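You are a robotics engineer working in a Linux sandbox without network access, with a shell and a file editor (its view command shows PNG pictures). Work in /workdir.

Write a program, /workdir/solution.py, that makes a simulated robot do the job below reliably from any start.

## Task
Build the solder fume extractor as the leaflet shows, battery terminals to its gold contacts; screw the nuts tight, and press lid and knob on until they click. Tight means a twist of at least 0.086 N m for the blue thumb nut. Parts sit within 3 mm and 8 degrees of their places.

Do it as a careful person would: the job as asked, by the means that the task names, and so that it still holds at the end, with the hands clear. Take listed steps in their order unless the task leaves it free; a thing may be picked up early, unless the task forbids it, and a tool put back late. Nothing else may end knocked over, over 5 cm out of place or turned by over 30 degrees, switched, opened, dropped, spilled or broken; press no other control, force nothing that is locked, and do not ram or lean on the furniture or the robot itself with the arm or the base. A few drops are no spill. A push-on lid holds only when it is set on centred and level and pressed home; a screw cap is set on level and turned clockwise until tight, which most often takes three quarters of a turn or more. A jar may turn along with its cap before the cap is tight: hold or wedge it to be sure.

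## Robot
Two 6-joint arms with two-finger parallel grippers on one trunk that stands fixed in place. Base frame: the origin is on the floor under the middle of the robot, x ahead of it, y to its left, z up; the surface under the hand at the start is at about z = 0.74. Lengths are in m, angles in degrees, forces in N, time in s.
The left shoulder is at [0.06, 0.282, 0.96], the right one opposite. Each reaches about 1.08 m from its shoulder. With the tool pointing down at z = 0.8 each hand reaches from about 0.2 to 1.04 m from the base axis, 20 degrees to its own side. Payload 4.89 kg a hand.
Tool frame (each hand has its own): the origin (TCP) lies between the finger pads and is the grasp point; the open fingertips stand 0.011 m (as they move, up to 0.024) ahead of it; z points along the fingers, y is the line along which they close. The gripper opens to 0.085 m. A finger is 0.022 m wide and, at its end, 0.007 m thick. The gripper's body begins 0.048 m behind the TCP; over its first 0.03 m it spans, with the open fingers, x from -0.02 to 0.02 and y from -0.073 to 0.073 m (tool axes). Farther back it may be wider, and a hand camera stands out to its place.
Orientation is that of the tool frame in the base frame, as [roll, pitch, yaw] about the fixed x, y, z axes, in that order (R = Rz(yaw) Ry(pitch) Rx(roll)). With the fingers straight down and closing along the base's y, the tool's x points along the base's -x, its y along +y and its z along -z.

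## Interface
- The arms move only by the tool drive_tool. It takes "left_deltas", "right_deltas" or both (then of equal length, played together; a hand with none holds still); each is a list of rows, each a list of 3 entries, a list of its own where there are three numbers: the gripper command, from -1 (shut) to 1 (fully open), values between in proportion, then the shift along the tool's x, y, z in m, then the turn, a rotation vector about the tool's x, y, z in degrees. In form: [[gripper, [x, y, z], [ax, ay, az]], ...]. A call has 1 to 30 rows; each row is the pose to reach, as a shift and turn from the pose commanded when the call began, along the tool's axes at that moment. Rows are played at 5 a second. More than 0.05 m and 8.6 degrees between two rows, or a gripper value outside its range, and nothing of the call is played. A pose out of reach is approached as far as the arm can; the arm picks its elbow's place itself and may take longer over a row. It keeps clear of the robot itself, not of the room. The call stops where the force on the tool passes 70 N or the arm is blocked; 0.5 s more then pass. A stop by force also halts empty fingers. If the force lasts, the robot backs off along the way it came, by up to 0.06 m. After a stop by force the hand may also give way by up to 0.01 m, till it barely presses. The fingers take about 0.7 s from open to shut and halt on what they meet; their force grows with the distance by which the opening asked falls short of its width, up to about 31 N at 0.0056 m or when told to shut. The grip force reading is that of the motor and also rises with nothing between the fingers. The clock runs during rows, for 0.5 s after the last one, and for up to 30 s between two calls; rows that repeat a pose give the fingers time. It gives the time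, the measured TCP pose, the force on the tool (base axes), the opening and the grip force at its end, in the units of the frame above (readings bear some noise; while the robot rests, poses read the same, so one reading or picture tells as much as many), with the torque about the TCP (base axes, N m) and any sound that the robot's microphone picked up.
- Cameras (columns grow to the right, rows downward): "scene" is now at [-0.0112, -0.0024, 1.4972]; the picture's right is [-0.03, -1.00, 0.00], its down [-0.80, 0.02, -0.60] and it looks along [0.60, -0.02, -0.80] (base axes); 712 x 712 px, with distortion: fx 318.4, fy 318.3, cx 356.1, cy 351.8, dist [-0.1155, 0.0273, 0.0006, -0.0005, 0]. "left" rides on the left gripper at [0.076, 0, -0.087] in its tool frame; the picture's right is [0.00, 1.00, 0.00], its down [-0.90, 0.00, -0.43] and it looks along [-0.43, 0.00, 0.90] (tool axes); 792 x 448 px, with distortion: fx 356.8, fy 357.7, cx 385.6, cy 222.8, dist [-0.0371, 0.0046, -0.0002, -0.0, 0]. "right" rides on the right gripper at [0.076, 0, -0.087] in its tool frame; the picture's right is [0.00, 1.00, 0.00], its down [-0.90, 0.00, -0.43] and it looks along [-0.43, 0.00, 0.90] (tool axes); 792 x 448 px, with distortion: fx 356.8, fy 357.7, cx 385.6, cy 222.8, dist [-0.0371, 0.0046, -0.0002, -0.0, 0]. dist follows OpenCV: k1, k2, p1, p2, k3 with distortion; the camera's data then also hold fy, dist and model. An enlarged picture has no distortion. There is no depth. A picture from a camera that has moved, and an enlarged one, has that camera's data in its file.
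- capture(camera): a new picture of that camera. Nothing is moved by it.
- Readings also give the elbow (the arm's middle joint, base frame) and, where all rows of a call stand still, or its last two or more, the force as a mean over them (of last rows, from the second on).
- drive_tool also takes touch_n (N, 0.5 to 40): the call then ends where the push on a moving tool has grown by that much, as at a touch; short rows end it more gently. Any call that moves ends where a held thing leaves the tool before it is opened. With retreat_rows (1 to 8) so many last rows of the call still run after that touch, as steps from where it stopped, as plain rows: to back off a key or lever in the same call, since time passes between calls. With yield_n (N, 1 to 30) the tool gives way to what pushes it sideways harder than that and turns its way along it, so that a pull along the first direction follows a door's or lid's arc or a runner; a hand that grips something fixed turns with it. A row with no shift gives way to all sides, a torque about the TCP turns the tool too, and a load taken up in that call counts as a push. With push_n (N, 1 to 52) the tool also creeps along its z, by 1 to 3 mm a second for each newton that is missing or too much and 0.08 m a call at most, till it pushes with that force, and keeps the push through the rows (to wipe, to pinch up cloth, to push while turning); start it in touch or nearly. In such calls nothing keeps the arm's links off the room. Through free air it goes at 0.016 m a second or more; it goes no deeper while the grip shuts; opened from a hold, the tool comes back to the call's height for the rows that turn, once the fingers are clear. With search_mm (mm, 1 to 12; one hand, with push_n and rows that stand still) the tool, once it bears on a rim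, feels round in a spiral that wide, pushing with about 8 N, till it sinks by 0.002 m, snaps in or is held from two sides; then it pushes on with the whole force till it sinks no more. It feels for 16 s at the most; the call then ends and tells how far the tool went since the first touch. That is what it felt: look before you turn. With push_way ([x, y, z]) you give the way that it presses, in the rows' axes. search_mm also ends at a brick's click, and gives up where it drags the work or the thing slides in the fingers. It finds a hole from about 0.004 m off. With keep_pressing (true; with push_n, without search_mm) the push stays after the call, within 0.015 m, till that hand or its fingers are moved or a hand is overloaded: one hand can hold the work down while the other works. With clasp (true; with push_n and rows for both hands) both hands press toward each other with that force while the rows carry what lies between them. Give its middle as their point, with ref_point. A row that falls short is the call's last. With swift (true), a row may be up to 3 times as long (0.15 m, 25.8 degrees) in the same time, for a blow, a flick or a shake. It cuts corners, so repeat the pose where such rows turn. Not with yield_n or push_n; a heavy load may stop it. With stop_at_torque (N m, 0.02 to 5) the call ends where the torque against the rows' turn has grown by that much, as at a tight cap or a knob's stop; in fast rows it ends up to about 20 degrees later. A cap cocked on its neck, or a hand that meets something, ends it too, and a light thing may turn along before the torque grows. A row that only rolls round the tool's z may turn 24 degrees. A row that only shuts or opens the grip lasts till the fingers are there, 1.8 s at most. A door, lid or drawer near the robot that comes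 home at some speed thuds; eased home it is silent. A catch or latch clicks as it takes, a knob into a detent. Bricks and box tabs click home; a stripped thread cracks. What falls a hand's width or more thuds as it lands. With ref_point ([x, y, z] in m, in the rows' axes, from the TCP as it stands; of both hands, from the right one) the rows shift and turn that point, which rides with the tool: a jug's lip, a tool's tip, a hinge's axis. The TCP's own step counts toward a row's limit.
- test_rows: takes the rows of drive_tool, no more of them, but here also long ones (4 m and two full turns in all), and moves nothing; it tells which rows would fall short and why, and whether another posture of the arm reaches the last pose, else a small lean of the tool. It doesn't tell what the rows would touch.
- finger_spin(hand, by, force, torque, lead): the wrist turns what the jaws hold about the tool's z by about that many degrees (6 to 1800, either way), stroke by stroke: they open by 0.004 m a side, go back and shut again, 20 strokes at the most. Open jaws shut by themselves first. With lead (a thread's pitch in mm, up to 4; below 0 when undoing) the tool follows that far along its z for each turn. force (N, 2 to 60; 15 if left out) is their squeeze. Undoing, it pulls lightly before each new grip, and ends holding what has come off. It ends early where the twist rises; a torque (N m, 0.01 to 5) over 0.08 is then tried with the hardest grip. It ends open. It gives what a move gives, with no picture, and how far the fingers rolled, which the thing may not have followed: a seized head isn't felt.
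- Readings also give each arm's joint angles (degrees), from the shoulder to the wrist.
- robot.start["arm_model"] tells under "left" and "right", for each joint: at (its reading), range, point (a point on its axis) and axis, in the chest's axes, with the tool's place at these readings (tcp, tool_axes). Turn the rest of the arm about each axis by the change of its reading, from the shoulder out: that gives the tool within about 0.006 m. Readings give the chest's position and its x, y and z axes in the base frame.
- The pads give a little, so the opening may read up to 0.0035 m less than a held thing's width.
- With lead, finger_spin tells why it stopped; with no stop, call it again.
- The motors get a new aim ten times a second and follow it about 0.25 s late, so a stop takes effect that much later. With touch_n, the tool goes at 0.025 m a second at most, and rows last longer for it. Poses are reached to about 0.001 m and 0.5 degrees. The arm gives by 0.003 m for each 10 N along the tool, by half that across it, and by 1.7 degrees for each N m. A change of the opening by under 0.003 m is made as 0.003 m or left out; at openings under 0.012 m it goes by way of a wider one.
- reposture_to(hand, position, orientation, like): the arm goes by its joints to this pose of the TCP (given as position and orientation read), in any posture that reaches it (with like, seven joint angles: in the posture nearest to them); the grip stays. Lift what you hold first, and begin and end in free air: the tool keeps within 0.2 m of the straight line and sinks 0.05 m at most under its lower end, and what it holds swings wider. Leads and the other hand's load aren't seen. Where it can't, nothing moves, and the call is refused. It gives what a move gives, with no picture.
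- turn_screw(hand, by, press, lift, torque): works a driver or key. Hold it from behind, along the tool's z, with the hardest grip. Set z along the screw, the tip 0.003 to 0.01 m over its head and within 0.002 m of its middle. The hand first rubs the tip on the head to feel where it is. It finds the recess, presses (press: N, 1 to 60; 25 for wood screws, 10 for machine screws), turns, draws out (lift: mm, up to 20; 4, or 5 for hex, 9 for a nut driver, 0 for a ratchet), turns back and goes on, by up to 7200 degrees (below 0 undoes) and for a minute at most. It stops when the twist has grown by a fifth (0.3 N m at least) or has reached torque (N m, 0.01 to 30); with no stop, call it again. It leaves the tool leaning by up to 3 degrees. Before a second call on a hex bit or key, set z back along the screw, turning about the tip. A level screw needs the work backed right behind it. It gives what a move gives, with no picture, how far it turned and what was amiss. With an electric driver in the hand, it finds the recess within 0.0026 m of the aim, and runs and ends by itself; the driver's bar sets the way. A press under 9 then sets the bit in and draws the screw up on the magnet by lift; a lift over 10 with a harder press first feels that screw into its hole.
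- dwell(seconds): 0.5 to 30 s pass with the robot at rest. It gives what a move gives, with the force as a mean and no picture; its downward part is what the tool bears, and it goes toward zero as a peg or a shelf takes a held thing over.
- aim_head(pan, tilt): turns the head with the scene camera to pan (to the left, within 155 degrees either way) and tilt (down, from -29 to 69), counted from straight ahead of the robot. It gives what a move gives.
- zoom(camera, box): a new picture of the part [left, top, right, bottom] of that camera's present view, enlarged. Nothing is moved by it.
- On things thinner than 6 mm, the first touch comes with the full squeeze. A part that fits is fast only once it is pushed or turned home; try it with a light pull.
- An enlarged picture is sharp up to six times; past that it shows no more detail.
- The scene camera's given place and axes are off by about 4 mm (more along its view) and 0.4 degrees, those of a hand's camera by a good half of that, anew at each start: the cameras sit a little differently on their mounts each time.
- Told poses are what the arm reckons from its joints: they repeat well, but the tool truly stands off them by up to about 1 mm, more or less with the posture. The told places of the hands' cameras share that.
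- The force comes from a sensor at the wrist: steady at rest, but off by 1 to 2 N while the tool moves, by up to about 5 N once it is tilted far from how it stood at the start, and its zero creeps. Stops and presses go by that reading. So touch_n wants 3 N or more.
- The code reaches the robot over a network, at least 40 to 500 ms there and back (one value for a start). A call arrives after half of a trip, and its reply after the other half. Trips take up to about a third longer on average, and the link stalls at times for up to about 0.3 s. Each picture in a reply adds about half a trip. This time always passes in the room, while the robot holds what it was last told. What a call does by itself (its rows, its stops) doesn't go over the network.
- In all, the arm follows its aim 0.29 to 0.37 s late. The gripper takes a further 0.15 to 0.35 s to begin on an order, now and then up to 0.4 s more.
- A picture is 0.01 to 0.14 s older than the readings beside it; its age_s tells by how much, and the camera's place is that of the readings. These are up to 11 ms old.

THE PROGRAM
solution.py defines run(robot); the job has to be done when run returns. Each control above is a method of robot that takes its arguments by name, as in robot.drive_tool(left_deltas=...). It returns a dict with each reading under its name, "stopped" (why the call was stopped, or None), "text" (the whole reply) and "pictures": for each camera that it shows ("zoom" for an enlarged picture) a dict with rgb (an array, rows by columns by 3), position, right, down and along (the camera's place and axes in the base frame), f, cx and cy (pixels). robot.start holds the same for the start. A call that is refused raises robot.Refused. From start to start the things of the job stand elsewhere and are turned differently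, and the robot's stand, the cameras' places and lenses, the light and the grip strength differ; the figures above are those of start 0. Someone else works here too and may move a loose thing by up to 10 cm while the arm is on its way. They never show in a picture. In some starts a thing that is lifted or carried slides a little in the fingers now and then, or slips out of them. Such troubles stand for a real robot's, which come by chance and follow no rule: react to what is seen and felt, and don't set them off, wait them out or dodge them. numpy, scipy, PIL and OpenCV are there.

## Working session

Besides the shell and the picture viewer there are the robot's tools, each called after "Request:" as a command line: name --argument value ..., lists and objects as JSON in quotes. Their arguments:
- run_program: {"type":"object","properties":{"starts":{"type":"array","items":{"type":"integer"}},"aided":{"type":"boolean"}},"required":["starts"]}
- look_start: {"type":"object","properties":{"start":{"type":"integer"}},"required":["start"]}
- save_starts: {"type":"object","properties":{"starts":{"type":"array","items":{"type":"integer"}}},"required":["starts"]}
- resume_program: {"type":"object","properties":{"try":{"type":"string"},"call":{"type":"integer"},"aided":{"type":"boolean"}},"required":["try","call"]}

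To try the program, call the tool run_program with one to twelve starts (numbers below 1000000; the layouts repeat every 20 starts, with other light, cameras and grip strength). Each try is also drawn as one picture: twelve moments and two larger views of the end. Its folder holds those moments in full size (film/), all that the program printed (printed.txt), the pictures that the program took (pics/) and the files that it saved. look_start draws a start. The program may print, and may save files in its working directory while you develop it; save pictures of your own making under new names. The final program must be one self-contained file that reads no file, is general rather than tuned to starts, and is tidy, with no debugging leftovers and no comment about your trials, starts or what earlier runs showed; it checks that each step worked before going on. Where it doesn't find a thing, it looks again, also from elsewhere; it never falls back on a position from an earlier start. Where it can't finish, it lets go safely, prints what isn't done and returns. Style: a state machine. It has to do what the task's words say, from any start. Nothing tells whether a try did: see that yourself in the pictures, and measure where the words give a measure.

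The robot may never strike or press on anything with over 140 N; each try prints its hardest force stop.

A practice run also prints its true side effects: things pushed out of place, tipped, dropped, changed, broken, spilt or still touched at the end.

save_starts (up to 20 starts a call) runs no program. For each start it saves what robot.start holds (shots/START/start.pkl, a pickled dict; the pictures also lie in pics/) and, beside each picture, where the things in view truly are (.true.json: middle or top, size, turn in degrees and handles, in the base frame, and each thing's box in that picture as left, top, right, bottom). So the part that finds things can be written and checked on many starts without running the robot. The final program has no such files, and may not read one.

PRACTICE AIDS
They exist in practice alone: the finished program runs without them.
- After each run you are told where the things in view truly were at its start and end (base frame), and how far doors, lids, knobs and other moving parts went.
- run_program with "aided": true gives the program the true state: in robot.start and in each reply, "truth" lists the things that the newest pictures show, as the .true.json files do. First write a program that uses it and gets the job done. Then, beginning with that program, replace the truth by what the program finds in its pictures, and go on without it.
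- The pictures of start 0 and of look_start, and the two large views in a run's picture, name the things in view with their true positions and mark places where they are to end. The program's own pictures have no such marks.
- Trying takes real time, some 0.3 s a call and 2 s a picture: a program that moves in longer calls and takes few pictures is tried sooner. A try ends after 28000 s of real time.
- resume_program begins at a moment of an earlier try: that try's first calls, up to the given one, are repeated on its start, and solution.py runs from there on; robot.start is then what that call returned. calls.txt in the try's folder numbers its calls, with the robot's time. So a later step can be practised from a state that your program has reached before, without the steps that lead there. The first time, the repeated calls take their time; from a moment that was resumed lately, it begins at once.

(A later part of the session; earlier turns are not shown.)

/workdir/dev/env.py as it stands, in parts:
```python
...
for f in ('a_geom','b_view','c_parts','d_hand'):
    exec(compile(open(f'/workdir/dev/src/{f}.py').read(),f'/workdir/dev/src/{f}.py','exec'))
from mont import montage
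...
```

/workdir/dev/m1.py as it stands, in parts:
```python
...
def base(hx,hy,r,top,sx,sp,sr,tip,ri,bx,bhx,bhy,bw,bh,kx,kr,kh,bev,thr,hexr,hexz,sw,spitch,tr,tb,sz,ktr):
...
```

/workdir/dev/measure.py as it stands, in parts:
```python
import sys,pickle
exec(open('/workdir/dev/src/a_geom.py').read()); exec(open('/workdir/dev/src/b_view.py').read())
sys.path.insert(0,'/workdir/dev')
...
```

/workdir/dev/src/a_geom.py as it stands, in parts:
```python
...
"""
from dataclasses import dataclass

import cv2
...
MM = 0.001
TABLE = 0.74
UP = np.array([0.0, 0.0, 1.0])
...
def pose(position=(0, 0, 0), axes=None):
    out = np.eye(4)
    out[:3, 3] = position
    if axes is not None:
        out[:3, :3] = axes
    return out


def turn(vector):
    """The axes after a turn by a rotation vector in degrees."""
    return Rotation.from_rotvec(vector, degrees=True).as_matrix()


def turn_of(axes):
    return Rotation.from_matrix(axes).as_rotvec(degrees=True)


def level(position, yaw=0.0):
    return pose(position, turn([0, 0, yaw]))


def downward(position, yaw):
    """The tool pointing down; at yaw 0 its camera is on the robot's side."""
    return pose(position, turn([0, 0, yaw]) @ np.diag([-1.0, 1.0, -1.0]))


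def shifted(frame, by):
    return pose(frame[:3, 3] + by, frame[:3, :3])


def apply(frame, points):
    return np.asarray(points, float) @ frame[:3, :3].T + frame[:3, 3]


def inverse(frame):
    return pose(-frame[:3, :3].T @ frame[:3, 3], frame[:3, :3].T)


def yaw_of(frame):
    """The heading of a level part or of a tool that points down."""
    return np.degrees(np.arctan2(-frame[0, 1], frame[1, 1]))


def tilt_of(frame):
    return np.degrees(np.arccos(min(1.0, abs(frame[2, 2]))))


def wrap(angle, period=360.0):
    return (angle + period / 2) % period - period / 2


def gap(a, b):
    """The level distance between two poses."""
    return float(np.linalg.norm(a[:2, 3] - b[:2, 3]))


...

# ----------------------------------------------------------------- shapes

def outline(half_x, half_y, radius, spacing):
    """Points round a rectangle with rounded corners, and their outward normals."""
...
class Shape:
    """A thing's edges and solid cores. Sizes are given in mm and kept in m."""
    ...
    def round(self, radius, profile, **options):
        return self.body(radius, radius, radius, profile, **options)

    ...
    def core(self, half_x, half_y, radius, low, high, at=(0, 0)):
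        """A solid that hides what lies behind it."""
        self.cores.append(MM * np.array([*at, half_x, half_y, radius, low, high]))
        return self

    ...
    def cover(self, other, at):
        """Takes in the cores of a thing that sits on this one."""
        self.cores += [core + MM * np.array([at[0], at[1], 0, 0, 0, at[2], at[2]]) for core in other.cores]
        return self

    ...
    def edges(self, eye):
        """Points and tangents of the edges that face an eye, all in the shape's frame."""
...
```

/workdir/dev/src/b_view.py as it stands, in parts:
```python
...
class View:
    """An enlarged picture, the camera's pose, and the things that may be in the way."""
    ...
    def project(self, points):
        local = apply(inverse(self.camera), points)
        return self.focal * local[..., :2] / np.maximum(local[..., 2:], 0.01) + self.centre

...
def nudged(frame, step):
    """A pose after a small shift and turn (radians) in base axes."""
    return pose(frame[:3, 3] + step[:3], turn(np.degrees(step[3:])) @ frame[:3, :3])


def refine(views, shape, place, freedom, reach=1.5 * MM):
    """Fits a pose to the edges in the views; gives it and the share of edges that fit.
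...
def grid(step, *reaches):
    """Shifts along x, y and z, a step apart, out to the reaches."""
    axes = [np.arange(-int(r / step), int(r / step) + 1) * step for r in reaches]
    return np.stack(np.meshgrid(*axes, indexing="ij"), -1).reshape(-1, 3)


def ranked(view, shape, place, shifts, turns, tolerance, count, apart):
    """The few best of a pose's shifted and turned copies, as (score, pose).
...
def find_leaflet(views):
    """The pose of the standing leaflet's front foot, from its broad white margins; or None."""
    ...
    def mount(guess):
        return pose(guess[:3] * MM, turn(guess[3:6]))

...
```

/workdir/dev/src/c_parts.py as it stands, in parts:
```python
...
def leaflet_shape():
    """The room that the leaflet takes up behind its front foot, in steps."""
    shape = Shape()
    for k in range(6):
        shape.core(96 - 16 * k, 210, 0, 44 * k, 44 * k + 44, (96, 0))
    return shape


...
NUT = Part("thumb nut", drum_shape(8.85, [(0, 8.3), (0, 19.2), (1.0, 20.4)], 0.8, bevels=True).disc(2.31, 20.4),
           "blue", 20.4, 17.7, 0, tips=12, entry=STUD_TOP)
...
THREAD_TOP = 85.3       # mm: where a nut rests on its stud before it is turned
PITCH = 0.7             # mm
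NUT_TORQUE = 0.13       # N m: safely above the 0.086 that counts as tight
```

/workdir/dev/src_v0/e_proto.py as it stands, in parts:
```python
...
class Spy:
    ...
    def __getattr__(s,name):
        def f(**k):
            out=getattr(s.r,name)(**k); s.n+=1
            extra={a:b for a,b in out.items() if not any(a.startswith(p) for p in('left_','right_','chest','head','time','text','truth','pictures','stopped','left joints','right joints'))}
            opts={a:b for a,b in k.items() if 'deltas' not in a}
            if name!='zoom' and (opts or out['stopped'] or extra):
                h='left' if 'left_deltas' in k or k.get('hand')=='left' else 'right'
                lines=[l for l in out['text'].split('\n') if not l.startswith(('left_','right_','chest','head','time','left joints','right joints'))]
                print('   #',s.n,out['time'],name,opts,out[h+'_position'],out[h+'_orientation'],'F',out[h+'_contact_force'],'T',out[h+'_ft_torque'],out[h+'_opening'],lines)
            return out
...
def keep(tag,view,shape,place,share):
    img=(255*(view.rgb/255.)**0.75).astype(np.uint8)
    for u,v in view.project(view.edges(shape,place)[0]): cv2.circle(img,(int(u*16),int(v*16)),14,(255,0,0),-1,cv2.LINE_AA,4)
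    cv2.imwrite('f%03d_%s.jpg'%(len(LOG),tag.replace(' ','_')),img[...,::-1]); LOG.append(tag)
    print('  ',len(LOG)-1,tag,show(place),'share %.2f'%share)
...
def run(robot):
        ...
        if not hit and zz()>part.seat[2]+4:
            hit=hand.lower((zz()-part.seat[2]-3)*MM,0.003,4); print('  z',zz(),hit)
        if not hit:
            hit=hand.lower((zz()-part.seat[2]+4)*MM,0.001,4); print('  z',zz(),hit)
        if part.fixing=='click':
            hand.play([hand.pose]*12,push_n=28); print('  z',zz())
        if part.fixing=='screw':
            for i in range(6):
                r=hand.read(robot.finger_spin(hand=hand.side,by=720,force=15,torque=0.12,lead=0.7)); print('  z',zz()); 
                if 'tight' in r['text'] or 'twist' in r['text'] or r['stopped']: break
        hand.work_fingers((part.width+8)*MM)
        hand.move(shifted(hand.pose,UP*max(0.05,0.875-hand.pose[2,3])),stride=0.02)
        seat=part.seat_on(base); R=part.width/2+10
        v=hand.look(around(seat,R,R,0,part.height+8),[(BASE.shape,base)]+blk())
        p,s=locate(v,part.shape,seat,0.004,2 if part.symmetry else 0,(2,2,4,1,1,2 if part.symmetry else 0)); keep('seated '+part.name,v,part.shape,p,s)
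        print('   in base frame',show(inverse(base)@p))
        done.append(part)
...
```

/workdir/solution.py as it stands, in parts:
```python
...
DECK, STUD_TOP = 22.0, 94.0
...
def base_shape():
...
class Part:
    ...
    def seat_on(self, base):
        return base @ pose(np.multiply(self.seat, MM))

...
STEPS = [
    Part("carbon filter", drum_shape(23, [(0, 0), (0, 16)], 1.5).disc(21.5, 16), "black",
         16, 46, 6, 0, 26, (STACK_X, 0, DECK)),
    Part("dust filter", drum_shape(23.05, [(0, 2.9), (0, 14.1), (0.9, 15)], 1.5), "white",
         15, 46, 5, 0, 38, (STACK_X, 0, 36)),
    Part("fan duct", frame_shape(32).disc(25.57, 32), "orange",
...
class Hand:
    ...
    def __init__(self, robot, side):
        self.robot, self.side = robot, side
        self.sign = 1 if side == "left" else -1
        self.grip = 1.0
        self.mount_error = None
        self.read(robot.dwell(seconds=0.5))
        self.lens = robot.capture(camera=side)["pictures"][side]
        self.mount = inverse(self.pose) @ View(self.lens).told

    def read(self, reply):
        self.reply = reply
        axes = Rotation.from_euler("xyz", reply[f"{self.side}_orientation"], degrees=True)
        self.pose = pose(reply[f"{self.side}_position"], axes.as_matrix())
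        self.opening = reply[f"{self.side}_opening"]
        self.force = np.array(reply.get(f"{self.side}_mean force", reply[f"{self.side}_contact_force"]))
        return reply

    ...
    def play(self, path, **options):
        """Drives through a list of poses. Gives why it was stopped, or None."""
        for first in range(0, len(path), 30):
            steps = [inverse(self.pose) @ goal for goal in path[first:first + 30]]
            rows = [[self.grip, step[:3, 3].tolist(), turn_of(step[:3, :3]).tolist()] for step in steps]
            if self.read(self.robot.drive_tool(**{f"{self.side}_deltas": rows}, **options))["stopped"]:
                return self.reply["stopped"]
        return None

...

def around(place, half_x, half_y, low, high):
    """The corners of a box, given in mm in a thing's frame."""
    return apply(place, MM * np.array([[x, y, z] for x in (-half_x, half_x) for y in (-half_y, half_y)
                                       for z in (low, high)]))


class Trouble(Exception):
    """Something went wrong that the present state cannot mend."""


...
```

```bash
cd /workdir/dev; cat > src/d_hand.py <<'EOF'
# -------------------------------------------------------------- the hands

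FULL_OPENING = 0.0852
TRAVEL_HEIGHT = 0.91
WRIST_RANGE = 170       # degrees to either side of the arm's plane


class Trouble(Exception):
    """A step didn't work out as planned."""


def finger_reach(opening):
    """How far the fingertips stand ahead of the TCP; they swing forward as they close."""
    return 0.0572 * np.sqrt(1 - (opening / 0.1143 - 0.103) ** 2) - 0.0328


def finger_shape(opening):
    """The two fingers with their links, in the tool's frame."""
    inner, tip = opening / 2 / MM, finger_reach(opening) / MM
    shape = Shape()
    for side in (-1, 1):
        shape.core(11, 4.5, 0, tip - 38, tip, (0, side * (inner + 4)))
        shape.core(14, 12, 0, tip - 45, tip - 18, (0, side * (inner + 15)))
        shape.core(20, 23, 0, -70, tip - 37, (0, side * (inner + 23)))
    return shape


def hand_points(opening):
    """Points round the fingers, the gripper's body and the camera, in the tool's frame."""
    shape = finger_shape(opening).core(45, 45, 40, -200, -78).core(22, 25, 0, -120, -68, (76, 0))
    rings = [(outline(half_x, half_y, radius, 6)[0] + (x, y), z)
             for x, y, half_x, half_y, radius, *heights in np.array(shape.cores) / MM for z in heights]
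    return MM * np.vstack([np.column_stack([ring, np.full(len(ring), z)]) for ring, z in rings])


def zoom(robot, camera, pixels, lens):
    """Enlarges the smallest part of a camera's view that holds these pixels."""
    size = np.array(lens["rgb"].shape[1::-1])
    low, high = np.clip(pixels.min(0), 0, size), np.clip(pixels.max(0), 0, size)
    half = size * np.clip(((high - low) / size).max(), 1 / 6, 1) / 2
    middle = np.clip((low + high) / 2, half, size - half)
    box = [int(round(v)) for v in (*(middle - half), *(middle + half))]
    return robot.zoom(camera=camera, box=box)["pictures"]["zoom"]


class Hand:
    """One arm with its gripper and camera, driven by poses in the base frame."""

    def __init__(self, robot, side):
        self.robot, self.side = robot, side
        self.sign = 1 if side == "left" else -1
        self.grip = 1.0
        self.mount_error = None
        self.sounds = []
        self.read(robot.dwell(seconds=0.5))
        self.lens = robot.capture(camera=side)["pictures"][side]
        self.mount = inverse(self.pose) @ View(self.lens).told

    def read(self, reply):
        """Takes in a reply's readings. Gives why the call was stopped, or None."""
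        axes = Rotation.from_euler("xyz", reply[f"{self.side}_orientation"], degrees=True)
        self.pose = pose(reply[f"{self.side}_position"], axes.as_matrix())
        self.opening = reply[f"{self.side}_opening"]
        self.sounds += [line for line in reply["text"].splitlines() if line.startswith("heard")]
        return reply["stopped"]

    def heard(self, *words):
        return any(word in sound for sound in self.sounds for word in words)

    def heading(self, position):
        """Which way the arm's plane points when the tool hangs at this position."""
        ahead, aside = position[0] - 0.06, position[1] - self.sign * 0.42
        return np.degrees(np.arctan2(aside, ahead) + self.sign * np.arcsin(0.1335 / np.hypot(ahead, aside)))

    def wrist_angle(self, tool):
        return wrap(yaw_of(tool) - self.heading(tool[:3, 3]))

    def play(self, path, **options):
        """Drives through a list of poses. Gives why it was stopped, or None."""
        for first in range(0, len(path), 30):
            steps = [inverse(self.pose) @ goal for goal in path[first:first + 30]]
            rows = [[self.grip, step[:3, 3].tolist(), turn_of(step[:3, :3]).tolist()] for step in steps]
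            stopped = self.read(self.robot.drive_tool(**{f"{self.side}_deltas": rows}, **options))
            if stopped:
                return stopped
        return None

    def line(self, start, goal, stride):
        """Poses along a straight line; the wrist turns the way that its joint allows."""
        yaws = [self.heading(p[:3, 3]) + self.wrist_angle(p) for p in (start, goal)]
        leans = [turn_of(downward(0, yaw)[:3, :3].T @ p[:3, :3]) for yaw, p in zip(yaws, (start, goal))]
        swing = abs(yaws[1] - yaws[0]) + np.linalg.norm(leans[1] - leans[0])
        count = int(max(np.linalg.norm(goal[:3, 3] - start[:3, 3]) / stride, swing / 8.0)) + 1
        path = []
        for share in np.arange(1, count + 1) / count:
            step = downward(start[:3, 3] + share * (goal[:3, 3] - start[:3, 3]),
                            yaws[0] + share * (yaws[1] - yaws[0]))
            path.append(step @ pose(axes=turn(leans[0] + share * (leans[1] - leans[0]))))
        return path

    def move(self, *goals, stride=0.03):
        path, start = [], self.pose
        for goal in goals:
            path += self.line(start, goal, stride)
            start = goal
        stopped = self.play(path + path[-1:])
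        if stopped or np.linalg.norm(self.pose[:3, 3] - start[:3, 3]) > 0.01:
            raise Trouble(f"the {self.side} hand didn't arrive: {stopped or 'out of reach'}")

    def above(self, tool, height=TRAVEL_HEIGHT):
        return shifted(tool, UP * max(height - tool[2, 3], 0))

    def travel(self, goal):
        """Goes up, across above everything on the table, and down to the goal."""
        corners = [self.above(p) for p in (self.pose, goal) if p[2, 3] < TRAVEL_HEIGHT - MM]
        self.move(*corners, goal)

    def settle(self, goal, tolerance):
        """Corrects the last fractions of a millimetre, which the joints' friction leaves."""
        for _ in range(5):
            shift = goal[:3, 3] - self.pose[:3, 3]
            swing = turn_of(goal[:3, :3] @ self.pose[:3, :3].T)
            if np.linalg.norm(shift[:2]) < tolerance and abs(swing[2]) < 0.4:
                return
            self.play([nudged(self.pose, 0.65 * np.array([*shift, *np.radians(swing)]))])

    def feel(self, goal, stride):
        """Goes toward a pose till it touches something. Gives whether it did."""
        return self.play(self.line(self.pose, goal, stride), touch_n=4) is not None

    def push(self, force, rows, **options):
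        self.play([self.pose] * rows, push_n=force, **options)

    def set_opening(self, opening):
        """Sets what the fingers are told from the next move on."""
        self.grip = float(np.clip(2 * opening / FULL_OPENING - 1, -1, 1))

    def work_fingers(self, opening):
        self.set_opening(opening)
        self.play([self.pose] * 3)

    def holds(self, width):
        """Whether the fingers, told to shut further, are halted at about this width."""
        told = (self.grip + 1) / 2 * FULL_OPENING
        return abs(self.opening - width) < 4 * MM and self.opening > told + 4 * MM

    def look(self, points, blockers=()):
        """An enlarged picture that takes in these points."""
        local = apply(inverse(self.pose @ self.mount), points)
        pixels = self.lens["f"] * local[:, :2] / np.maximum(local[:, 2:], 0.02)
        picture = zoom(self.robot, self.side, pixels + [self.lens["cx"], self.lens["cy"]], self.lens)
        view = View(picture, self.mount_error, blockers)
        self.pose = view.told @ inverse(self.mount)
        view.blockers.append((finger_shape(self.opening), self.pose))
        return view

    def viewpoint(self, target, yaw, distance, angle=25):
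        """The pose from which the camera sees a target at this distance and angle off the vertical."""
        axes = downward(0, yaw)[:3, :3]
        ray = np.array([-np.sin(np.radians(angle)), 0, np.cos(np.radians(angle))])
        return pose(target - axes @ (self.mount[:3, 3] + distance * ray), axes)

    def park(self):
        """Gets out of the way of the other hand and of the head camera."""
        goal = downward([0.48, self.sign * 0.46, 1.02], 0)
        if gap(self.pose, goal) > 0.01:
            self.travel(goal)


EOF
python3 - <<'EOF'
s=open('src/a_geom.py').read()
s=s.replace('''

# ----------------------------------------------------------------- shapes''','''

def around(place, half_x, half_y, low, high):
    """The corners of a box, given in mm in a thing's frame."""
    corners = [[x, y, z] for x in (-half_x, half_x) for y in (-half_y, half_y) for z in (low, high)]
    return apply(place, MM * np.array(corners))


# ----------------------------------------------------------------- shapes''')
open('src/a_geom.py','w').write(s)
EOF
cat > src/e_job.py <<'EOF'
# ---------------------------------------------------------------- the job

TRAY_FLOOR = TABLE + 4 * MM
LIKELY = 0.5            # the merit from which a find is worth a closer look
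SURE = 0.72             # the share of fitting edges from which a close look is trusted
PATIENCE = 8            # setbacks that one step may have


class Job:
    """The state machine. Each state is a method that returns the next one."""

    def __init__(self, robot):
        self.robot = robot
        self.hands = [Hand(robot, "left"), Hand(robot, "right")]
        self.hand = self.hands[0]
        self.todo = list(STEPS)
        self.assembly = Part("base", base_shape(), "black", DECK, 92, 360)
        self.base = None        # the base's pose
        self.leaflet = []       # its shape and pose, once it is found
        self.loose = []         # (part, pose) of the parts that lie about
        self.at = None          # the pose of the part that is being fetched
        self.held = None        # its pose in the tool's frame while it is held
        self.begin_step()

    def begin_step(self):
        self.setbacks = 0
        self.misses = 0         # tries in a row at which the part didn't go on
        self.failed_grasps = []
        self.mirages = []       # places where a closer look showed no such part

    @property
    def step(self):
        return self.todo[0]

    @property
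    def part(self):
        return self.step.part

    def run(self):
        state = self.survey
        while state:
            try:
                state = state()
            except (Trouble, self.robot.Refused) as trouble:
                print(f"{self.part.name}: {trouble}" if self.todo else trouble)
                self.setbacks += 1
                if self.setbacks > PATIENCE + 2:
                    break
                state = self.recover if self.todo and self.setbacks <= PATIENCE else self.finish
        print("Not done: " + ", ".join(step.part.name for step in self.todo) if self.todo
              else "The fume extractor is built.")

    # ---- finding things

    def survey(self):
        """Finds the base and the loose parts with the head camera."""
        for hand in sorted(self.hands, key=lambda hand: hand is not self.hand):
            hand.park()
        self.robot.aim_head(pan=0, tilt=50)
        lens = self.robot.capture(camera="scene")["pictures"]["scene"]
        strips = [level([0.62, y, TABLE]) for y in (0.31, 0.07, -0.17, -0.41)]
        views = [View(zoom(self.robot, "scene", View(lens).project(around(strip, 240, 200, 0, 20)), lens))
                 for strip in strips]
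        foot = find_leaflet(views)
        self.leaflet = [] if foot is None else [(leaflet_shape(), foot)]
        areas = [strip[:3, 3] + [0, 0.06, 0] + grid(0.12, 0.25, 0, 0) + [0, y, 0]
                 for strip in strips for y in (0, -0.12)]
        self.loose, self.base = [], None
        self.take_stock(list(zip(np.repeat(views, 2), areas)))
        return self.resume() or self.scout

    def scout(self):
        """Looks from close by, with the hand cameras, for what the head camera missed."""
        near = np.array([0.6, 0, TABLE]) if self.base is None else self.base[:3, 3]
        for x, y, yaw in [(0, 0, 0), (0, 0.24, 0), (0, -0.24, 0), (-0.15, 0.12, 0), (-0.15, -0.12, 0),
                          (0.04, 0.1, 80), (0.04, -0.1, -80), (0, 0.42, 0), (0, -0.42, 0)]:
            target = near + [x, y, 0]
            if self.held is None:
                self.use(self.hands[0 if target[1] > 0 else 1]).set_opening(FULL_OPENING)
            goal = self.hand.viewpoint(target, yaw, 0.33)
            if self.hand.sign * target[1] > -0.2 and self.clearance(goal, FULL_OPENING) > 0.01:
                self.hand.travel(goal)
                view = self.hand.look(around(level(target), 180, 180, 0, 20), self.load())
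                self.take_stock([(view, target + grid(0.12, 0.13, 0.13, 0))])
                if self.resume():
                    return self.resume()
        self.mirages = []
        raise Trouble("the base isn't in sight" if self.base is None else "it isn't in sight")

    def take_stock(self, sights):
        """Adds what is still missing to the things known. A sight is a view and the cells it shows."""
        if self.base is None:
            finds = []
            for view, cells in sights:
                view.blockers += self.leaflet
                finds += search(view, self.assembly, cells, 0.12, 1)
            merit, place = max(finds, key=lambda find: find[0], default=(0, None))
            if merit < LIKELY:
                return
            self.base = place
        wanted = Counter(step.part for step in self.todo[self.held is not None:])
        wanted.subtract(part for part, _ in self.loose)
        finds = []
        for view, cells in sights:
            view.blockers += [(self.assembly.shape, self.base), *self.leaflet]
            for part, count in (+wanted).items():
                finds += [(merit, part, place) for merit, place
                          in search(view, part, cells + UP * (TRAY_FLOOR - TABLE), 0.12, count)]
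        for merit, part, place in sorted(finds, key=lambda find: -find[0]):
            if merit > LIKELY and wanted[part] > 0 and self.vacant(part, place):
                self.loose.append((part, place))
                wanted[part] -= 1

    def vacant(self, part, place):
        """Whether a find lies neither on another known part nor where one was seen in error."""
        return (all(gap(place, at) > 0.3 * (part.width + other.width) * MM for other, at in self.loose)
                and all(gap(place, at) > 0.015 for at in self.mirages))

    def resume(self):
        """The state to go on with if all that it needs has been found."""
        if self.base is not None and self.held is not None:
            return self.carry
        if self.base is not None and any(part is self.part for part, _ in self.loose):
            return self.approach
        return None

    def use(self, hand):
        """Makes this hand the working one."""
        if hand is not self.hand:
            self.hand.park()
        self.hand = hand
        return hand

    def load(self):
        """What the hand holds, as a thing in the camera's way."""
        return [] if self.held is None else [(self.part.shape, self.hand.pose @ self.held)]

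    def see_base(self, reach=5 * MM, close_view=None):
        """Measures the base from where the hand is. Gives whether it is where it was."""
        view = self.hand.look(around(self.base, 95, 55, DECK, 70), self.load())
        place, share = locate(view, self.assembly.shape, self.base, reach, 4, (4, 4, 1.5, 0, 0, 3))
        if share < SURE - 0.1:
            return False
        if close_view is not None:
            place, _ = refine([view, close_view], self.assembly.shape, place, (2, 2, 1, 0, 0, 1), 0.8 * MM)
        self.base = place
        return True

    def calibrate(self):
        """Learns how the hand's camera sits on its mount, from five looks at the base."""
        hand, sightings = self.hand, []
        hand.set_opening(FULL_OPENING)
        for yaw, distance, aside in ((0, 0.29, 0.07), (75, 0.27, 0), (-75, 0.27, 0), (0, 0.29, -0.07), (0, 0.24, 0)):
            hand.travel(hand.viewpoint(self.base[:3, 3] + [0, aside, 0.04], yaw, distance))
            view = hand.look(around(self.base, 105, 62, DECK, 50))
            place, share = locate(view, self.assembly.shape, self.base, 0.02, 4, (5, 5, 5, 0.5, 0.5, 3))
            if share < SURE - 0.1:
                self.base = None
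                raise Trouble("the base isn't where it was")
            sightings.append((view, place))
            self.base = level([*place[:2, 3], TABLE], yaw_of(place))
        mount_error, miss = calibrate(sightings)
        if miss > 2.5 * MM:
            raise Trouble("the looks at the base disagree")
        hand.mount_error = mount_error
        return self.approach

    # ---- planning

    def clearance(self, tool, opening, with_base=True):
        """How near the hand comes to the things about it at this pose."""
        things = [(part.shape, place) for part, place in self.loose if place is not self.at] + self.leaflet
        if with_base and self.base is not None:
            things.append((self.assembly.shape, self.base))
        points = apply(tool, hand_points(opening))
        return min([1.0] + [shape.distance(apply(inverse(place), points)).min() for shape, place in things])

    def awkwardness(self, hand, tool, clearance):
        """A cost: least with the camera on the robot's side and with room about the hand."""
        if abs(hand.wrist_angle(tool)) > WRIST_RANGE or hand.sign * tool[1, 3] < -0.28:
            return 1000.0
        return abs(yaw_of(tool)) / 90 + max(0.0, 5 * MM - clearance) / MM

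    def placement(self, hand, held):
        """The part's pose on its seat, turned as suits the hand best, and what that costs."""
        part, options = self.part, []
        first = 0 if part.symmetry else -yaw_of(inverse(held))
        for yaw in first + np.arange(0, 360, part.lanes):
            seat = self.step.seat_on(self.base) @ level([0, 0, 0], yaw)
            tool = seat @ inverse(held)
            room = self.clearance(tool, (part.width + 8) * MM, with_base=False)
            options.append((self.awkwardness(hand, tool, room), seat))
        return min(options, key=lambda option: option[0])

    def grasp_pose(self, yaw):
        part = self.part
        spot = apply(self.at, UP * part.tips * MM) + UP * finger_reach(part.width * MM)
        return downward(spot, yaw)

    def choose_grasp(self):
        """The hand, its heading and the fingers' opening that suit both picking and placing."""
        part, options = self.part, []
        yaws = np.arange(-180, 180, 15)
        if part.symmetry:
            yaws = yaw_of(self.at) + np.arange(0, 360, min(part.symmetry, 180))
        for hand, yaw in product(self.hands, yaws):
            tool = self.grasp_pose(yaw)
            cost = self.placement(hand, inverse(tool) @ self.at)[0]
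            cost += 3 * (hand.sign * (self.at[1, 3] - self.base[1, 3]) < 0) - (hand is self.hand)
            cost += 6 * sum(abs(wrap(yaw - failed, 180)) < 25 for failed in self.failed_grasps)
            for slack, thrift in ((14, 0), (7, 1)):
                opening = (part.width + slack) * MM
                extra = self.awkwardness(hand, tool, self.clearance(tool, opening))
                options.append((cost + extra + thrift, hand, yaw, opening))
        return min(options, key=lambda option: option[0])[1:]

    # ---- fetching a part

    def approach(self):
        """Goes over the part and looks round for it: it may have been moved meanwhile."""
        part = self.part
        self.at = min((place for kind, place in self.loose if kind is part), key=lambda place: place[0, 3])
        hand = self.use(self.choose_grasp()[0])
        if hand.mount_error is None:
            return self.calibrate
        hand.set_opening(FULL_OPENING)
        hand.travel(hand.viewpoint(self.at[:3, 3], 0, 0.28))
        view = hand.look(around(level(self.at[:3, 3]), 125, 125, 0, 10),
                         [(self.assembly.shape, self.base), *self.leaflet])
        guess = self.forget()
        for cells, size in ((guess[None, :3, 3], 0.04), (guess[:3, 3] + grid(0.09, 0.1, 0.1, 0), 0.09)):
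            for merit, place in search(view, part, cells, size, 1):
                if merit > LIKELY and self.vacant(part, place):
                    self.at = place
                    self.loose.append((part, place))
                    return self.measure
        self.mirages.append(guess)
        raise Trouble("it isn't where it was")

    def forget(self):
        """Strikes the part that is being fetched from the loose ones. Gives where it was."""
        self.loose = [(part, place) for part, place in self.loose if place is not self.at]
        return self.at

    def measure(self):
        """Measures the part from right above the grasp."""
        part = self.part
        hand, yaw, opening = self.choose_grasp()
        if self.use(hand).mount_error is None:
            return self.calibrate
        hand.set_opening(opening)
        hand.travel(shifted(self.grasp_pose(yaw), UP * 0.045))
        view = hand.look(part.corners(self.at, 14), [(self.assembly.shape, self.base)])
        swing = 4 if part.symmetry else 0
        sight = self.at[:3, 3] - view.camera[:3, 3]
        fits = [locate(view, part.shape, shifted(self.at, sight / sight[2] * rise), 4 * MM, swing,
                       (3, 3, 3, 0, 0, swing)) for rise in (0, -4 * MM)]
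        place, share = max(fits, key=lambda fit: fit[1])
        guess = self.forget()
        if share < SURE:
            self.mirages.append(guess)
            raise Trouble("a close look doesn't show it")
        self.at = place
        self.loose.append((part, place))
        self.goal = self.grasp_pose(yaw + (wrap(yaw_of(place) - yaw, 90) if part.symmetry else 0))
        return self.grasp

    def grasp(self):
        hand, part, goal = self.hand, self.part, self.goal
        hand.move(shifted(goal, UP * (part.height - part.tips + 8) * MM))
        self.failed_grasps.append(yaw_of(goal))
        if hand.feel(goal, 3 * MM) and hand.pose[2, 3] > goal[2, 3] + 3 * MM:
            raise Trouble("a finger met something on the way down")
        hand.settle(goal, 0.6 * MM)
        hand.work_fingers((part.width - 10) * MM)
        if not hand.holds(part.width * MM):
            raise Trouble("the fingers didn't close on it")
        self.failed_grasps.pop()
        self.held = inverse(hand.pose) @ self.forget()
        self.misses = 0
        hand.move(shifted(hand.pose, UP * 0.03), stride=0.01)
        return self.carry

    def see_held(self):
        """Measures how the part sits in the fingers, where it may have slid. Gives the view."""
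        hand, part = self.hand, self.part
        if not hand.holds(part.width * MM):
            raise Trouble("it has left the fingers")
        view = hand.look(part.corners(hand.pose @ self.held, 9))
        guess, swing = hand.pose @ self.held, 2 if part.symmetry else 0
        place, share = locate(view, part.shape, guess, 2 * MM, swing, (2, 2, 2, 0.15, 0.15, swing))
        if share < 0.9:
            shifts = grid(MM, 0.008, 0, 0.012) @ hand.pose[:3, :3].T
            turns = grid(3, 0, 24, 0) @ hand.pose[:3, :3].T
            for _, start in ranked(view, part.shape, guess, shifts, turns, MM, 5, 2 * MM):
                other, other_share = refine([view], part.shape, start, (3, 3, 3, 3, 3, swing))
                if other_share > share + 0.04:
                    place, share = other, other_share
        if share < SURE - 0.1:
            raise Trouble("it doesn't sit in the fingers as it should")
        self.held = inverse(hand.pose) @ place
        view.blockers.append((part.shape, place))
        return view

    # ---- putting it on

    def over_seat(self, height):
        """The tool's pose that has the part's underside so many mm above the table, over its seat."""
        seat = self.placement(self.hand, self.held)[1]
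        return shifted(seat, UP * (height - self.step.seat[2]) * MM) @ inverse(self.held)

    def height(self):
        """How many mm above the table the held part's underside is."""
        return ((self.hand.pose @ self.held)[2, 3] - self.base[2, 3]) / MM

    def carry(self):
        """Takes the part to a place high over its seat and finds the base from there."""
        hand = self.hand
        hand.travel(self.over_seat(135))
        if not hand.holds(self.part.width * MM):
            raise Trouble("it has left the fingers")
        if not self.see_base(reach=0.015):
            self.base = None
            raise Trouble("the base isn't where it was")
        return self.align

    def align(self):
        """Brings the part just over its guide, measuring part and base from the same place."""
        hand, hover = self.hand, self.part.entry + 8
        hand.move(self.over_seat(max(self.height(), hover)))
        for _ in range(3):
            if hand.feel(self.over_seat(hover), 5 * MM):
                raise Trouble("it met something above its seat")
            if not self.see_base(close_view=self.see_held()):
                self.base = None
                raise Trouble("the base isn't where it was")
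            if gap(hand.pose, self.over_seat(hover)) < 4 * MM:
                return self.insert
        raise Trouble("it doesn't keep still over its seat")

    def insert(self):
        """Lowers the part by feel; where it catches on its guide, eases it on."""
        hand, entry = self.hand, self.part.entry
        rest = {"lay": self.step.seat[2], "screw": THREAD_TOP, "press": min(entry, self.step.seat[2] + 9)}
        rest = rest[self.step.fixing]
        hand.sounds.clear()
        hand.move(self.over_seat(entry + 2), stride=0.004)
        hand.settle(self.over_seat(entry + 2), 0.35 * MM)
        for _ in range(4):
            touched = self.sink(entry - 5, MM) or self.sink(rest + 3, 3 * MM) or self.sink(rest - 5, MM)
            if not hand.holds(self.part.width * MM):
                raise Trouble("it has left the fingers")
            if self.step.fixing == "press" and not touched:
                touched = self.sink(self.step.seat[2] - 4, MM)
            caught = self.height()
            if not touched or caught < rest + 2:
                return {"lay": self.release, "screw": self.release, "press": self.press}[self.step.fixing]
            hand.push(8, 4)
            if self.height() > caught - 1.5 and self.misses:
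                hand.push(8, 3, search_mm=3)
            if self.height() > caught - 1.5:
                break
        self.misses += 1
        hand.move(shifted(hand.pose, UP * (entry + 8 - self.height()) * MM), stride=0.005)
        if self.misses > 3:
            raise Trouble("it doesn't go on")
        return self.align

    def sink(self, height, stride):
        """Lowers the part to this height, unless it touches before. Gives whether it did."""
        drop = (self.height() - height) * MM
        return drop > 0 and self.hand.feel(shifted(self.hand.pose, -UP * drop), stride)

    def press(self):
        """Pushes the part home till it clicks."""
        for force in (27, 36):
            if not self.hand.heard("snap", "click"):
                self.hand.push(force, 12)
        self.hand.move(shifted(self.hand.pose, UP * 4 * MM)) if False else None
        return self.release

    def release(self):
        hand = self.hand
        hand.work_fingers((self.part.width + 8) * MM)
        self.at, self.held = hand.pose @ self.held, None
        return self.verify

    def verify(self):
        """Rises and looks whether the part sits as it should."""
        hand, step, part = self.hand, self.step, self.part
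        hand.move(hand.above(hand.pose, max(0.875, hand.pose[2, 3] + 0.03)), stride=0.015)
        if not self.see_base(reach=8 * MM):
            self.base = None
            raise Trouble("the base isn't where it was")
        seat, swing = step.seat_on(self.base), 3 if part.symmetry else 0
        view = hand.look(part.corners(seat, 12), [(self.assembly.shape, self.base)])
        fits = [locate(view, part.shape, shifted(seat, UP * rise * MM), 2 * MM, swing, (1, 1, 4, 1, 1, swing))
                for rise in (0, 4, 9)]
        self.at, share = max(fits, key=lambda fit: fit[1])
        off = (inverse(seat) @ self.at)[:3, 3] / MM
        if share < SURE - 0.1:
            raise Trouble("it isn't on its seat")
        if step.fixing == "screw" and not (self.tight and off[2] < 1.7):
            return self.screw
        if np.abs(off).max() > 2.5:
            self.loose.append((part, self.at))
            raise Trouble("it doesn't sit right")
        if step.fixing == "press" and not hand.heard("snap", "click"):
            raise Trouble("it didn't click")
        self.assembly.shape.cover(part.shape, step.seat)
        self.todo.pop(0)
        self.begin_step()
        return (self.resume() or self.survey) if self.todo else self.finish

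    def screw(self):
        """Takes the nut on its stud and turns it down till it is tight."""
        hand = self.hand
        self.spins += 1
        if self.spins > 5:
            raise Trouble("it doesn't get tight")
        seat = self.step.seat_on(self.base)
        spot = [*seat[:2, 3], self.at[2, 3] + (NUT.tips + 1) * MM + finger_reach(NUT.width * MM)]
        goal = downward(spot, 90)
        hand.set_opening((NUT.width + 9) * MM)
        hand.move(shifted(goal, UP * 0.025))
        if hand.feel(goal, 3 * MM):
            raise Trouble("a finger met something on the way down")
        hand.settle(goal, 0.35 * MM)
        for by in (1440, 1080):
            stopped = hand.read(self.robot.finger_spin(hand=hand.side, by=by, force=15, torque=NUT_TORQUE, lead=PITCH))
            if stopped:
                break
        self.tight = "torque" in (stopped or "")
        hand.work_fingers((NUT.width + 9) * MM)
        hand.move(shifted(hand.pose, UP * 0.03), stride=0.015)
        hand.move(downward(hand.pose[:3, 3], 0))
        return self.verify

    # ---- setbacks and the end

    def recover(self):
        """Backs off after a setback and picks up the work from what is known."""
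        hand = self.hand
        if self.held is not None and not hand.holds(self.part.width * MM):
            self.held = None
        if self.held is None:
            hand.work_fingers(hand.opening + 8 * MM)
        hand.move(hand.above(hand.pose), stride=0.015)
        return self.resume() or self.survey

    def finish(self):
        for hand in sorted(self.hands, key=lambda hand: hand is not self.hand):
            hand.park()
        return None


def run(robot):
    Job(robot).run()
EOF
python3 - <<'EOF'
s=open('src/e_job.py').read()
s=s.replace("        self.hand.move(shifted(self.hand.pose, UP * 4 * MM)) if False else None\n","")
s=s.replace("        self.failed_grasps = []\n","        self.spins = 0\n        self.tight = False\n        self.failed_grasps = []\n")
open('src/e_job.py','w').write(s)
s=open('src/a_geom.py').read()
s=s.replace("from dataclasses import dataclass\n","from collections import Counter\nfrom dataclasses import dataclass\nfrom itertools import product\n")
open('src/a_geom.py','w').write(s)
EOF
cat > src/z_spy.py <<'EOF'


# ==== development wrapper ====
import pickle, time, os, sys, traceback
LOGF=open('log.txt','w',buffering=1)
def log(*a): print(*a,file=LOGF)
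np.set_printoptions(suppress=True,linewidth=200)
def show(p): return 'None' if p is None else '%s %s'%(np.round(p[:3,3]*1000,1),np.round(turn_of(p[:3,:3]),1))
class Spy:
    def __init__(s,r): s.r=r; s.start=r.start; s.Refused=r.Refused; s.n=0; s.t=0; s.truth={}; s.note(r.start)
    def note(s,out):
        for t in out.get('truth') or []:
            old=s.truth.setdefault(t['name'],[])
            c=np.array(t['centre'])
            if not any(np.linalg.norm(c-o)<0.006 for o in old):
                if len(old)>=(4 if 'nut' in t['name'] else 1) and c[2]<0.79 or t.get('tilt',0)>8 and 'shirt' not in t['name']: log('   TRUTH',s.n,t['name'],t['centre'],t.get('yaw'),'tilt',t.get('tilt'))
                old.append(c)
    def __getattr__(s,name):
        def f(**k):
            out=getattr(s.r,name)(**k); s.n+=1; s.t=out.get('time',s.t); s.note(out)
            opts={a:b for a,b in k.items() if 'deltas' not in a}
            if name in('drive_tool','finger_spin','reposture_to'):
                h='left' if 'left_deltas' in k or k.get('hand')=='left' else 'right'
                lines=[l[:110] for l in out['text'].split('\n') if not l.startswith(('left','right','chest','head','time'))]
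                if opts or lines: log('     #',s.n,out['time'],h,opts,out[h+'_position'],out[h+'_orientation'],'F',out[h+'_contact_force'],out[h+'_opening'],('z %.1f'%JOB.height()) if JOB and JOB.held is not None and JOB.base is not None else '',lines)
            return out
        return f
JOB=None
def overlay(tag,view,shape,place):
    img=(255*(view.rgb/255.)**0.75).astype(np.uint8)
    for u,v in view.project(view.edges(shape,place)[0]): cv2.circle(img,(int(u*16),int(v*16)),14,(255,0,0),-1,cv2.LINE_AA,4)
    cv2.imwrite('f%03d_%s.jpg'%(SPY.n,tag),img[...,::-1])
_locate=locate
def locate(view,shape,guess,reach,swing,freedom):
    p,s=_locate(view,shape,guess,reach,swing,freedom)
    who=sys._getframe(1).f_code.co_name
    if who!='search':
        log('    locate',SPY.n,who,show(p),'%.2f'%s,'off',np.round((p[:3,3]-guess[:3,3])*1000,1))
        if s<0.8: overlay(who,view,shape,p)
    return p,s
_search=search
def search(view,part,*a,**k):
    r=_search(view,part,*a,**k)
    if r and r[0][0]>0.3 and sys._getframe(1).f_code.co_name not in('take_stock','<listcomp>'): log('    search',SPY.n,part.name,[('%.2f'%x[0],show(x[1])) for x in r[:2]])
    return r
_calibrate=calibrate
def calibrate(s):
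    m,miss=_calibrate(s); log('    mount',np.round(m[:3,3]*1000,2),np.round(turn_of(m[:3,:3]),3),'miss %.2f'%(miss*1000)); return m,miss
STATES=[n for n in 'survey scout calibrate approach measure grasp carry align insert press release verify screw recover finish regrip set_down tamp retrieve'.split() if hasattr(Job,n)]
def snapshot(job,name):
    names={id(v):k for k,v in globals().items() if isinstance(v,Part)}
    d={k:v for k,v in job.__dict__.items() if k not in('robot','hands','hand','todo','assembly','loose','leaflet')}
    return dict(state=name,d=d,side=job.hand.side,todo=len(job.todo),loose=[(names[id(p)],q) for p,q in job.loose],foot=[p for _,p in job.leaflet],
      hands=[dict(grip=h.grip,mount_error=h.mount_error,sounds=list(h.sounds),mount=h.mount) for h in job.hands])
SNAPS={}
def wrapstate(name):
    f=getattr(Job,name)
    def g(self):
        log('%s %s call %d t %.0f real %.0f'%(name.upper(),self.part.name if self.todo else '',SPY.n,SPY.t,time.time()-T0))
        SNAPS[SPY.n]=pickle.dumps(snapshot(self,name)); pickle.dump(SNAPS,open('snaps.pkl','wb'))
        try: r=f(self)
        except Exception as e:
            log('  !!',repr(e)[:300]); raise
        if name in('survey','scout'): log('   base',show(self.base),[(p.name,np.round(q[:2,3]*1000),round(yaw_of(q))) for p,q in self.loose])
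        if name=='align': log('    held',np.round(self.held[:3,3]*1000,2),'tilt %.1f'%tilt_of(self.held))
        return r
    g.__name__=name
    setattr(Job,name,g)
for n in STATES: wrapstate(n)
RESUME=None
def run(robot):
    global SPY,JOB,T0
    T0=time.time(); SPY=Spy(robot); job=JOB=Job(SPY)
    if RESUME:
        S=pickle.loads(RESUME); job.__dict__.update(S['d']); job.todo=list(STEPS[len(STEPS)-S['todo']:])
        for st in STEPS[:len(STEPS)-S['todo']]: job.assembly.shape.cover(st.part.shape,st.seat)
        job.loose=[(globals()[n],q) for n,q in S['loose']]; job.leaflet=[(leaflet_shape(),p) for p in S['foot']]
        for h,d in zip(job.hands,S['hands']): h.__dict__.update(d)
        job.hand=job.hands[S['side']=='right']
        first=[getattr(job,S['state'])]; old=job.survey
        if S['state']!='survey': job.survey=lambda: (setattr(job,'survey',old),first[0]())[1]
    job.run()
    log('END',len(job.todo),'left; t',SPY.t,'real %.0f'%(time.time()-T0))
EOF
cat > build.py <<'EOF'
import sys,pickle
src=''.join(open(f'/workdir/dev/src/{f}.py').read() for f in ('a_geom','b_view','c_parts','d_hand','e_job'))
if 'final' not in sys.argv:
    spy=open('/workdir/dev/src/z_spy.py').read()
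    if len(sys.argv)>2:
        S=pickle.load(open(f'/workdir/runs/{sys.argv[1]}/snaps.pkl','rb'))
        spy=spy.replace('RESUME=None','RESUME=%r'%S[int(sys.argv[2])])
    src+=spy
    for extra in sys.argv[3:]: src+=open(extra).read()
open('/workdir/solution.py','w').write(src)
compile(src,'s','exec')
EOF
python3 build.py; tail -c 300 src/b_view.py | cat -A | tail -4; python3 -m pyflakes ../solution.py 2>&1 | head
```

```text
    best = least_squares(misses, np.zeros(9), loss="soft_l1", f_scale=0.2)$
    return mount(best.x), float(np.abs(best.fun[:-6]).max()) * MM$
$
$
python3.13: No module named pyflakes
```

```bash
cd /workdir/dev; python3 - <<'EOF'
s=open('src/e_job.py').read()
s=s.replace('''        areas = [strip[:3, 3] + [0, 0.06, 0] + grid(0.12, 0.25, 0, 0) + [0, y, 0]
                 for strip in strips for y in (0, -0.12)]
        self.loose, self.base = [], None
        self.take_stock(list(zip(np.repeat(views, 2), areas)))
''','''        cells = [[x, y, 0] for x in (-0.18, -0.06, 0.06, 0.18) for y in (-0.06, 0.06)]
        self.loose, self.base = [], None
        self.take_stock([(view, apply(strip, cells)) for view, strip in zip(views, strips)])
''')
s=s.replace('''        """The part's pose on its seat, turned as suits the hand best, and what that costs."""''','''        """The cost of the best way to turn the part on its seat, and that turn in degrees."""''')
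s=s.replace('''            seat = self.step.seat_on(self.base) @ level([0, 0, 0], yaw)
            tool = seat @ inverse(held)
''','''            tool = self.step.seat_on(self.base) @ level(0, yaw) @ inverse(held)
''')
s=s.replace('''            options.append((self.awkwardness(hand, tool, room), seat))
        return min(options, key=lambda option: option[0])''','''            options.append((self.awkwardness(hand, tool, room), yaw))
        return min(options)''')
s=s.replace('''        seat = self.placement(self.hand, self.held)[1]
        return shifted(seat, UP * (height - self.step.seat[2]) * MM) @ inverse(self.held)''','''        spot = MM * np.array([*self.step.seat[:2], height])
        return self.base @ level(spot, self.twist) @ inverse(self.held)''')
s=s.replace('''        hand = self.hand
        hand.travel(self.over_seat(135))''','''        hand = self.hand
        self.twist = self.placement(hand, self.held)[1]
        hand.travel(self.over_seat(135))''')
s=s.replace('''        self.begin_step()

    def begin_step''','''        self.goal = None        # the tool's pose for the grasp
        self.twist = 0.0        # how the part is to be turned on its seat
        self.begin_step()

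    def begin_step''')
open('src/e_job.py','w').write(s)
EOF
python3 build.py
```

```text
(no output)
```

Request:
run_program --starts '[32,33]' --aided true

```text
start 32: the program ran to its end; ended at 2162 s after 727 calls; force stops 0; side effects: fx lid is still touched; picture: runs/010_start32/film.png
truly, at the start (base frame, m): extractor base middle [0.641, -0.014, 0.787], turned 89.0 degrees; carbon filter middle [0.715, -0.224, 0.752], turned -91.0 degrees; dust filter middle [0.713, -0.306, 0.751], turned -91.0 degrees; fan duct middle [0.597, 0.239, 0.76], turned -90.0 degrees; extractor fan middle [0.597, 0.145, 0.756], turned -90.0 degrees; finger guard middle [0.701, 0.239, 0.75], turned -90.0 degrees; nine volt battery middle [0.609, -0.212, 0.752], turned -91.0 degrees; battery lid middle [0.608, -0.276, 0.754], turned -91.0 degrees; speed knob middle [0.606, -0.338, 0.752], turned -91.0 degrees; blue thumb nut middle [0.672, 0.173, 0.754], turned -90.0 degrees; blue thumb nut middle [0.722, 0.173, 0.754], turned -90.0 degrees; blue thumb nut middle [0.672, 0.123, 0.754], turned -90.0 degrees; blue thumb nut middle [0.722, 0.123, 0.754], turned -90.0 degrees; filter parts tray middle [0.656, -0.275, 0.746], turned -91.0 degrees; fan parts tray middle [0.649, 0.192, 0.746], turned -90.0 degrees; orange workshop t-shirt middle [0.659, -0.539, 0.776], its own corners (two of the hem, then the upper outer ends) [[0.663, -0.458, 0.742], [0.682, -0.534, 0.741], [0.561, -0.555, 0.741], [0.732, -0.478, 0.743]], the middle of its top edge [0.607, -0.629, 0.742], 17% lying open
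truly, at the end (base frame, m): extractor base middle [0.639, -0.015, 0.787], turned 89.0 degrees; dust filter middle [0.638, -0.056, 0.782], turned -78.0 degrees; fan duct middle [0.638, -0.057, 0.778], turned -91.0 degrees; extractor fan middle [0.639, -0.058, 0.806], turned -91.0 degrees; finger guard middle [0.638, -0.058, 0.825], turned -91.0 degrees; nine volt battery middle [0.639, 0.014, 0.77], turned 89.0 degrees; battery lid middle [0.482, 0.459, 1.002], turned 0.0 degrees; speed knob middle [0.606, -0.338, 0.752], turned -91.0 degrees; blue thumb nut middle [0.613, -0.032, 0.832], turned -127.0 degrees; blue thumb nut middle [0.663, -0.033, 0.832], turned -129.0 degrees; blue thumb nut middle [0.663, -0.083, 0.832], turned -123.0 degrees; blue thumb nut middle [0.613, -0.082, 0.832], turned -126.0 degrees; orange workshop t-shirt middle [0.659, -0.539, 0.776], its own corners (two of the hem, then the upper outer ends) [[0.663, -0.458, 0.742], [0.682, -0.534, 0.741], [0.561, -0.555, 0.741], [0.732, -0.478, 0.743]], the middle of its top edge [0.607, -0.629, 0.742], 17% lying open; yellow plug middle [0.477, 0.635, 0.746], turned -90.0 degrees; filter parts tray middle [0.656, -0.275, 0.746], turned -91.0 degrees; fan parts tray middle [0.649, 0.192, 0.746], turned -90.0 degrees
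dust filter: a close look doesn't show it
battery: it doesn't go on
battery: it doesn't go on
battery: it doesn't go on
battery lid: the right hand didn't arrive: out of reach
battery lid: the base isn't where it was
battery lid: it met something above its seat
battery lid: the left hand didn't arrive: out of reach
battery lid: it isn't in sight
battery lid: it isn't in sight
battery lid: it isn't in sight
battery lid: it isn't in sight
battery lid: the base isn't where it was
Not done: battery lid, speed knob

start 33: the program ran to its end; ended at 1013 s after 381 calls; force stops 0; side effects: fx nut0 is still touched; picture: runs/010_start33/film.png
truly, at the start (base frame, m): extractor base middle [0.644, -0.124, 0.787], turned 9.0 degrees; carbon filter middle [0.707, -0.25, 0.752], turned -90.0 degrees; dust filter middle [0.707, -0.332, 0.751], turned -90.0 degrees; fan duct middle [0.612, 0.197, 0.76], turned -92.0 degrees; extractor fan middle [0.609, 0.103, 0.756], turned -92.0 degrees; finger guard middle [0.716, 0.194, 0.75], turned -92.0 degrees; nine volt battery middle [0.609, -0.233, 0.752], turned -143.0 degrees; battery lid middle [0.601, -0.304, 0.754], turned -90.0 degrees; speed knob middle [0.601, -0.366, 0.752], turned -90.0 degrees; blue thumb nut middle [0.685, 0.129, 0.754], turned -92.0 degrees; blue thumb nut middle [0.735, 0.127, 0.754], turned -92.0 degrees; blue thumb nut middle [0.684, 0.079, 0.754], turned -92.0 degrees; blue thumb nut middle [0.734, 0.077, 0.754], turned -92.0 degrees; fan parts tray middle [0.662, 0.148, 0.746], turned -92.0 degrees; filter parts tray middle [0.649, -0.302, 0.746], turned -90.0 degrees; fume extractor leaflet middle [0.925, -0.038, 0.873], turned -89.0 degrees
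truly, at the end (base frame, m): extractor base middle [0.624, -0.14, 0.787], turned 0.0 degrees; carbon filter middle [0.583, -0.14, 0.77], turned -90.0 degrees; fan duct middle [0.582, -0.14, 0.778], turned -90.0 degrees; extractor fan middle [0.583, -0.141, 0.806], turned -90.0 degrees; finger guard middle [0.583, -0.141, 0.825], turned -90.0 degrees; nine volt battery middle [0.609, -0.233, 0.752], turned -143.0 degrees; battery lid middle [0.601, -0.304, 0.754], turned -90.0 degrees; speed knob middle [0.601, -0.366, 0.752], turned -90.0 degrees; blue thumb nut middle [0.475, 0.46, 1.014], turned -98.0 degrees; blue thumb nut middle [0.735, 0.127, 0.754], turned -92.0 degrees; blue thumb nut middle [0.557, -0.165, 0.832], turned -123.0 degrees; blue thumb nut middle [0.734, 0.077, 0.754], turned -92.0 degrees; yellow plug middle [0.477, 0.585, 0.746], turned -90.0 degrees; orange workshop t-shirt middle [0.659, -0.589, 0.776], its own corners (two of the hem, then the upper outer ends) [[0.663, -0.508, 0.742], [0.682, -0.584, 0.741], [0.561, -0.605, 0.741], [0.732, -0.528, 0.743]], the middle of its top edge [0.607, -0.679, 0.742], 17% lying open; filter parts tray middle [0.649, -0.302, 0.746], turned -90.0 degrees
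thumb nut: it doesn't get tight
thumb nut: it doesn't go on
thumb nut: it doesn't go on
thumb nut: it doesn't go on
thumb nut: it doesn't go on
thumb nut: the base isn't where it was
thumb nut: the base isn't in sight
thumb nut: the base isn't where it was
thumb nut: the base isn't in sight
Not done: thumb nut, thumb nut, thumb nut, thumb nut, battery, battery lid, speed knob
```

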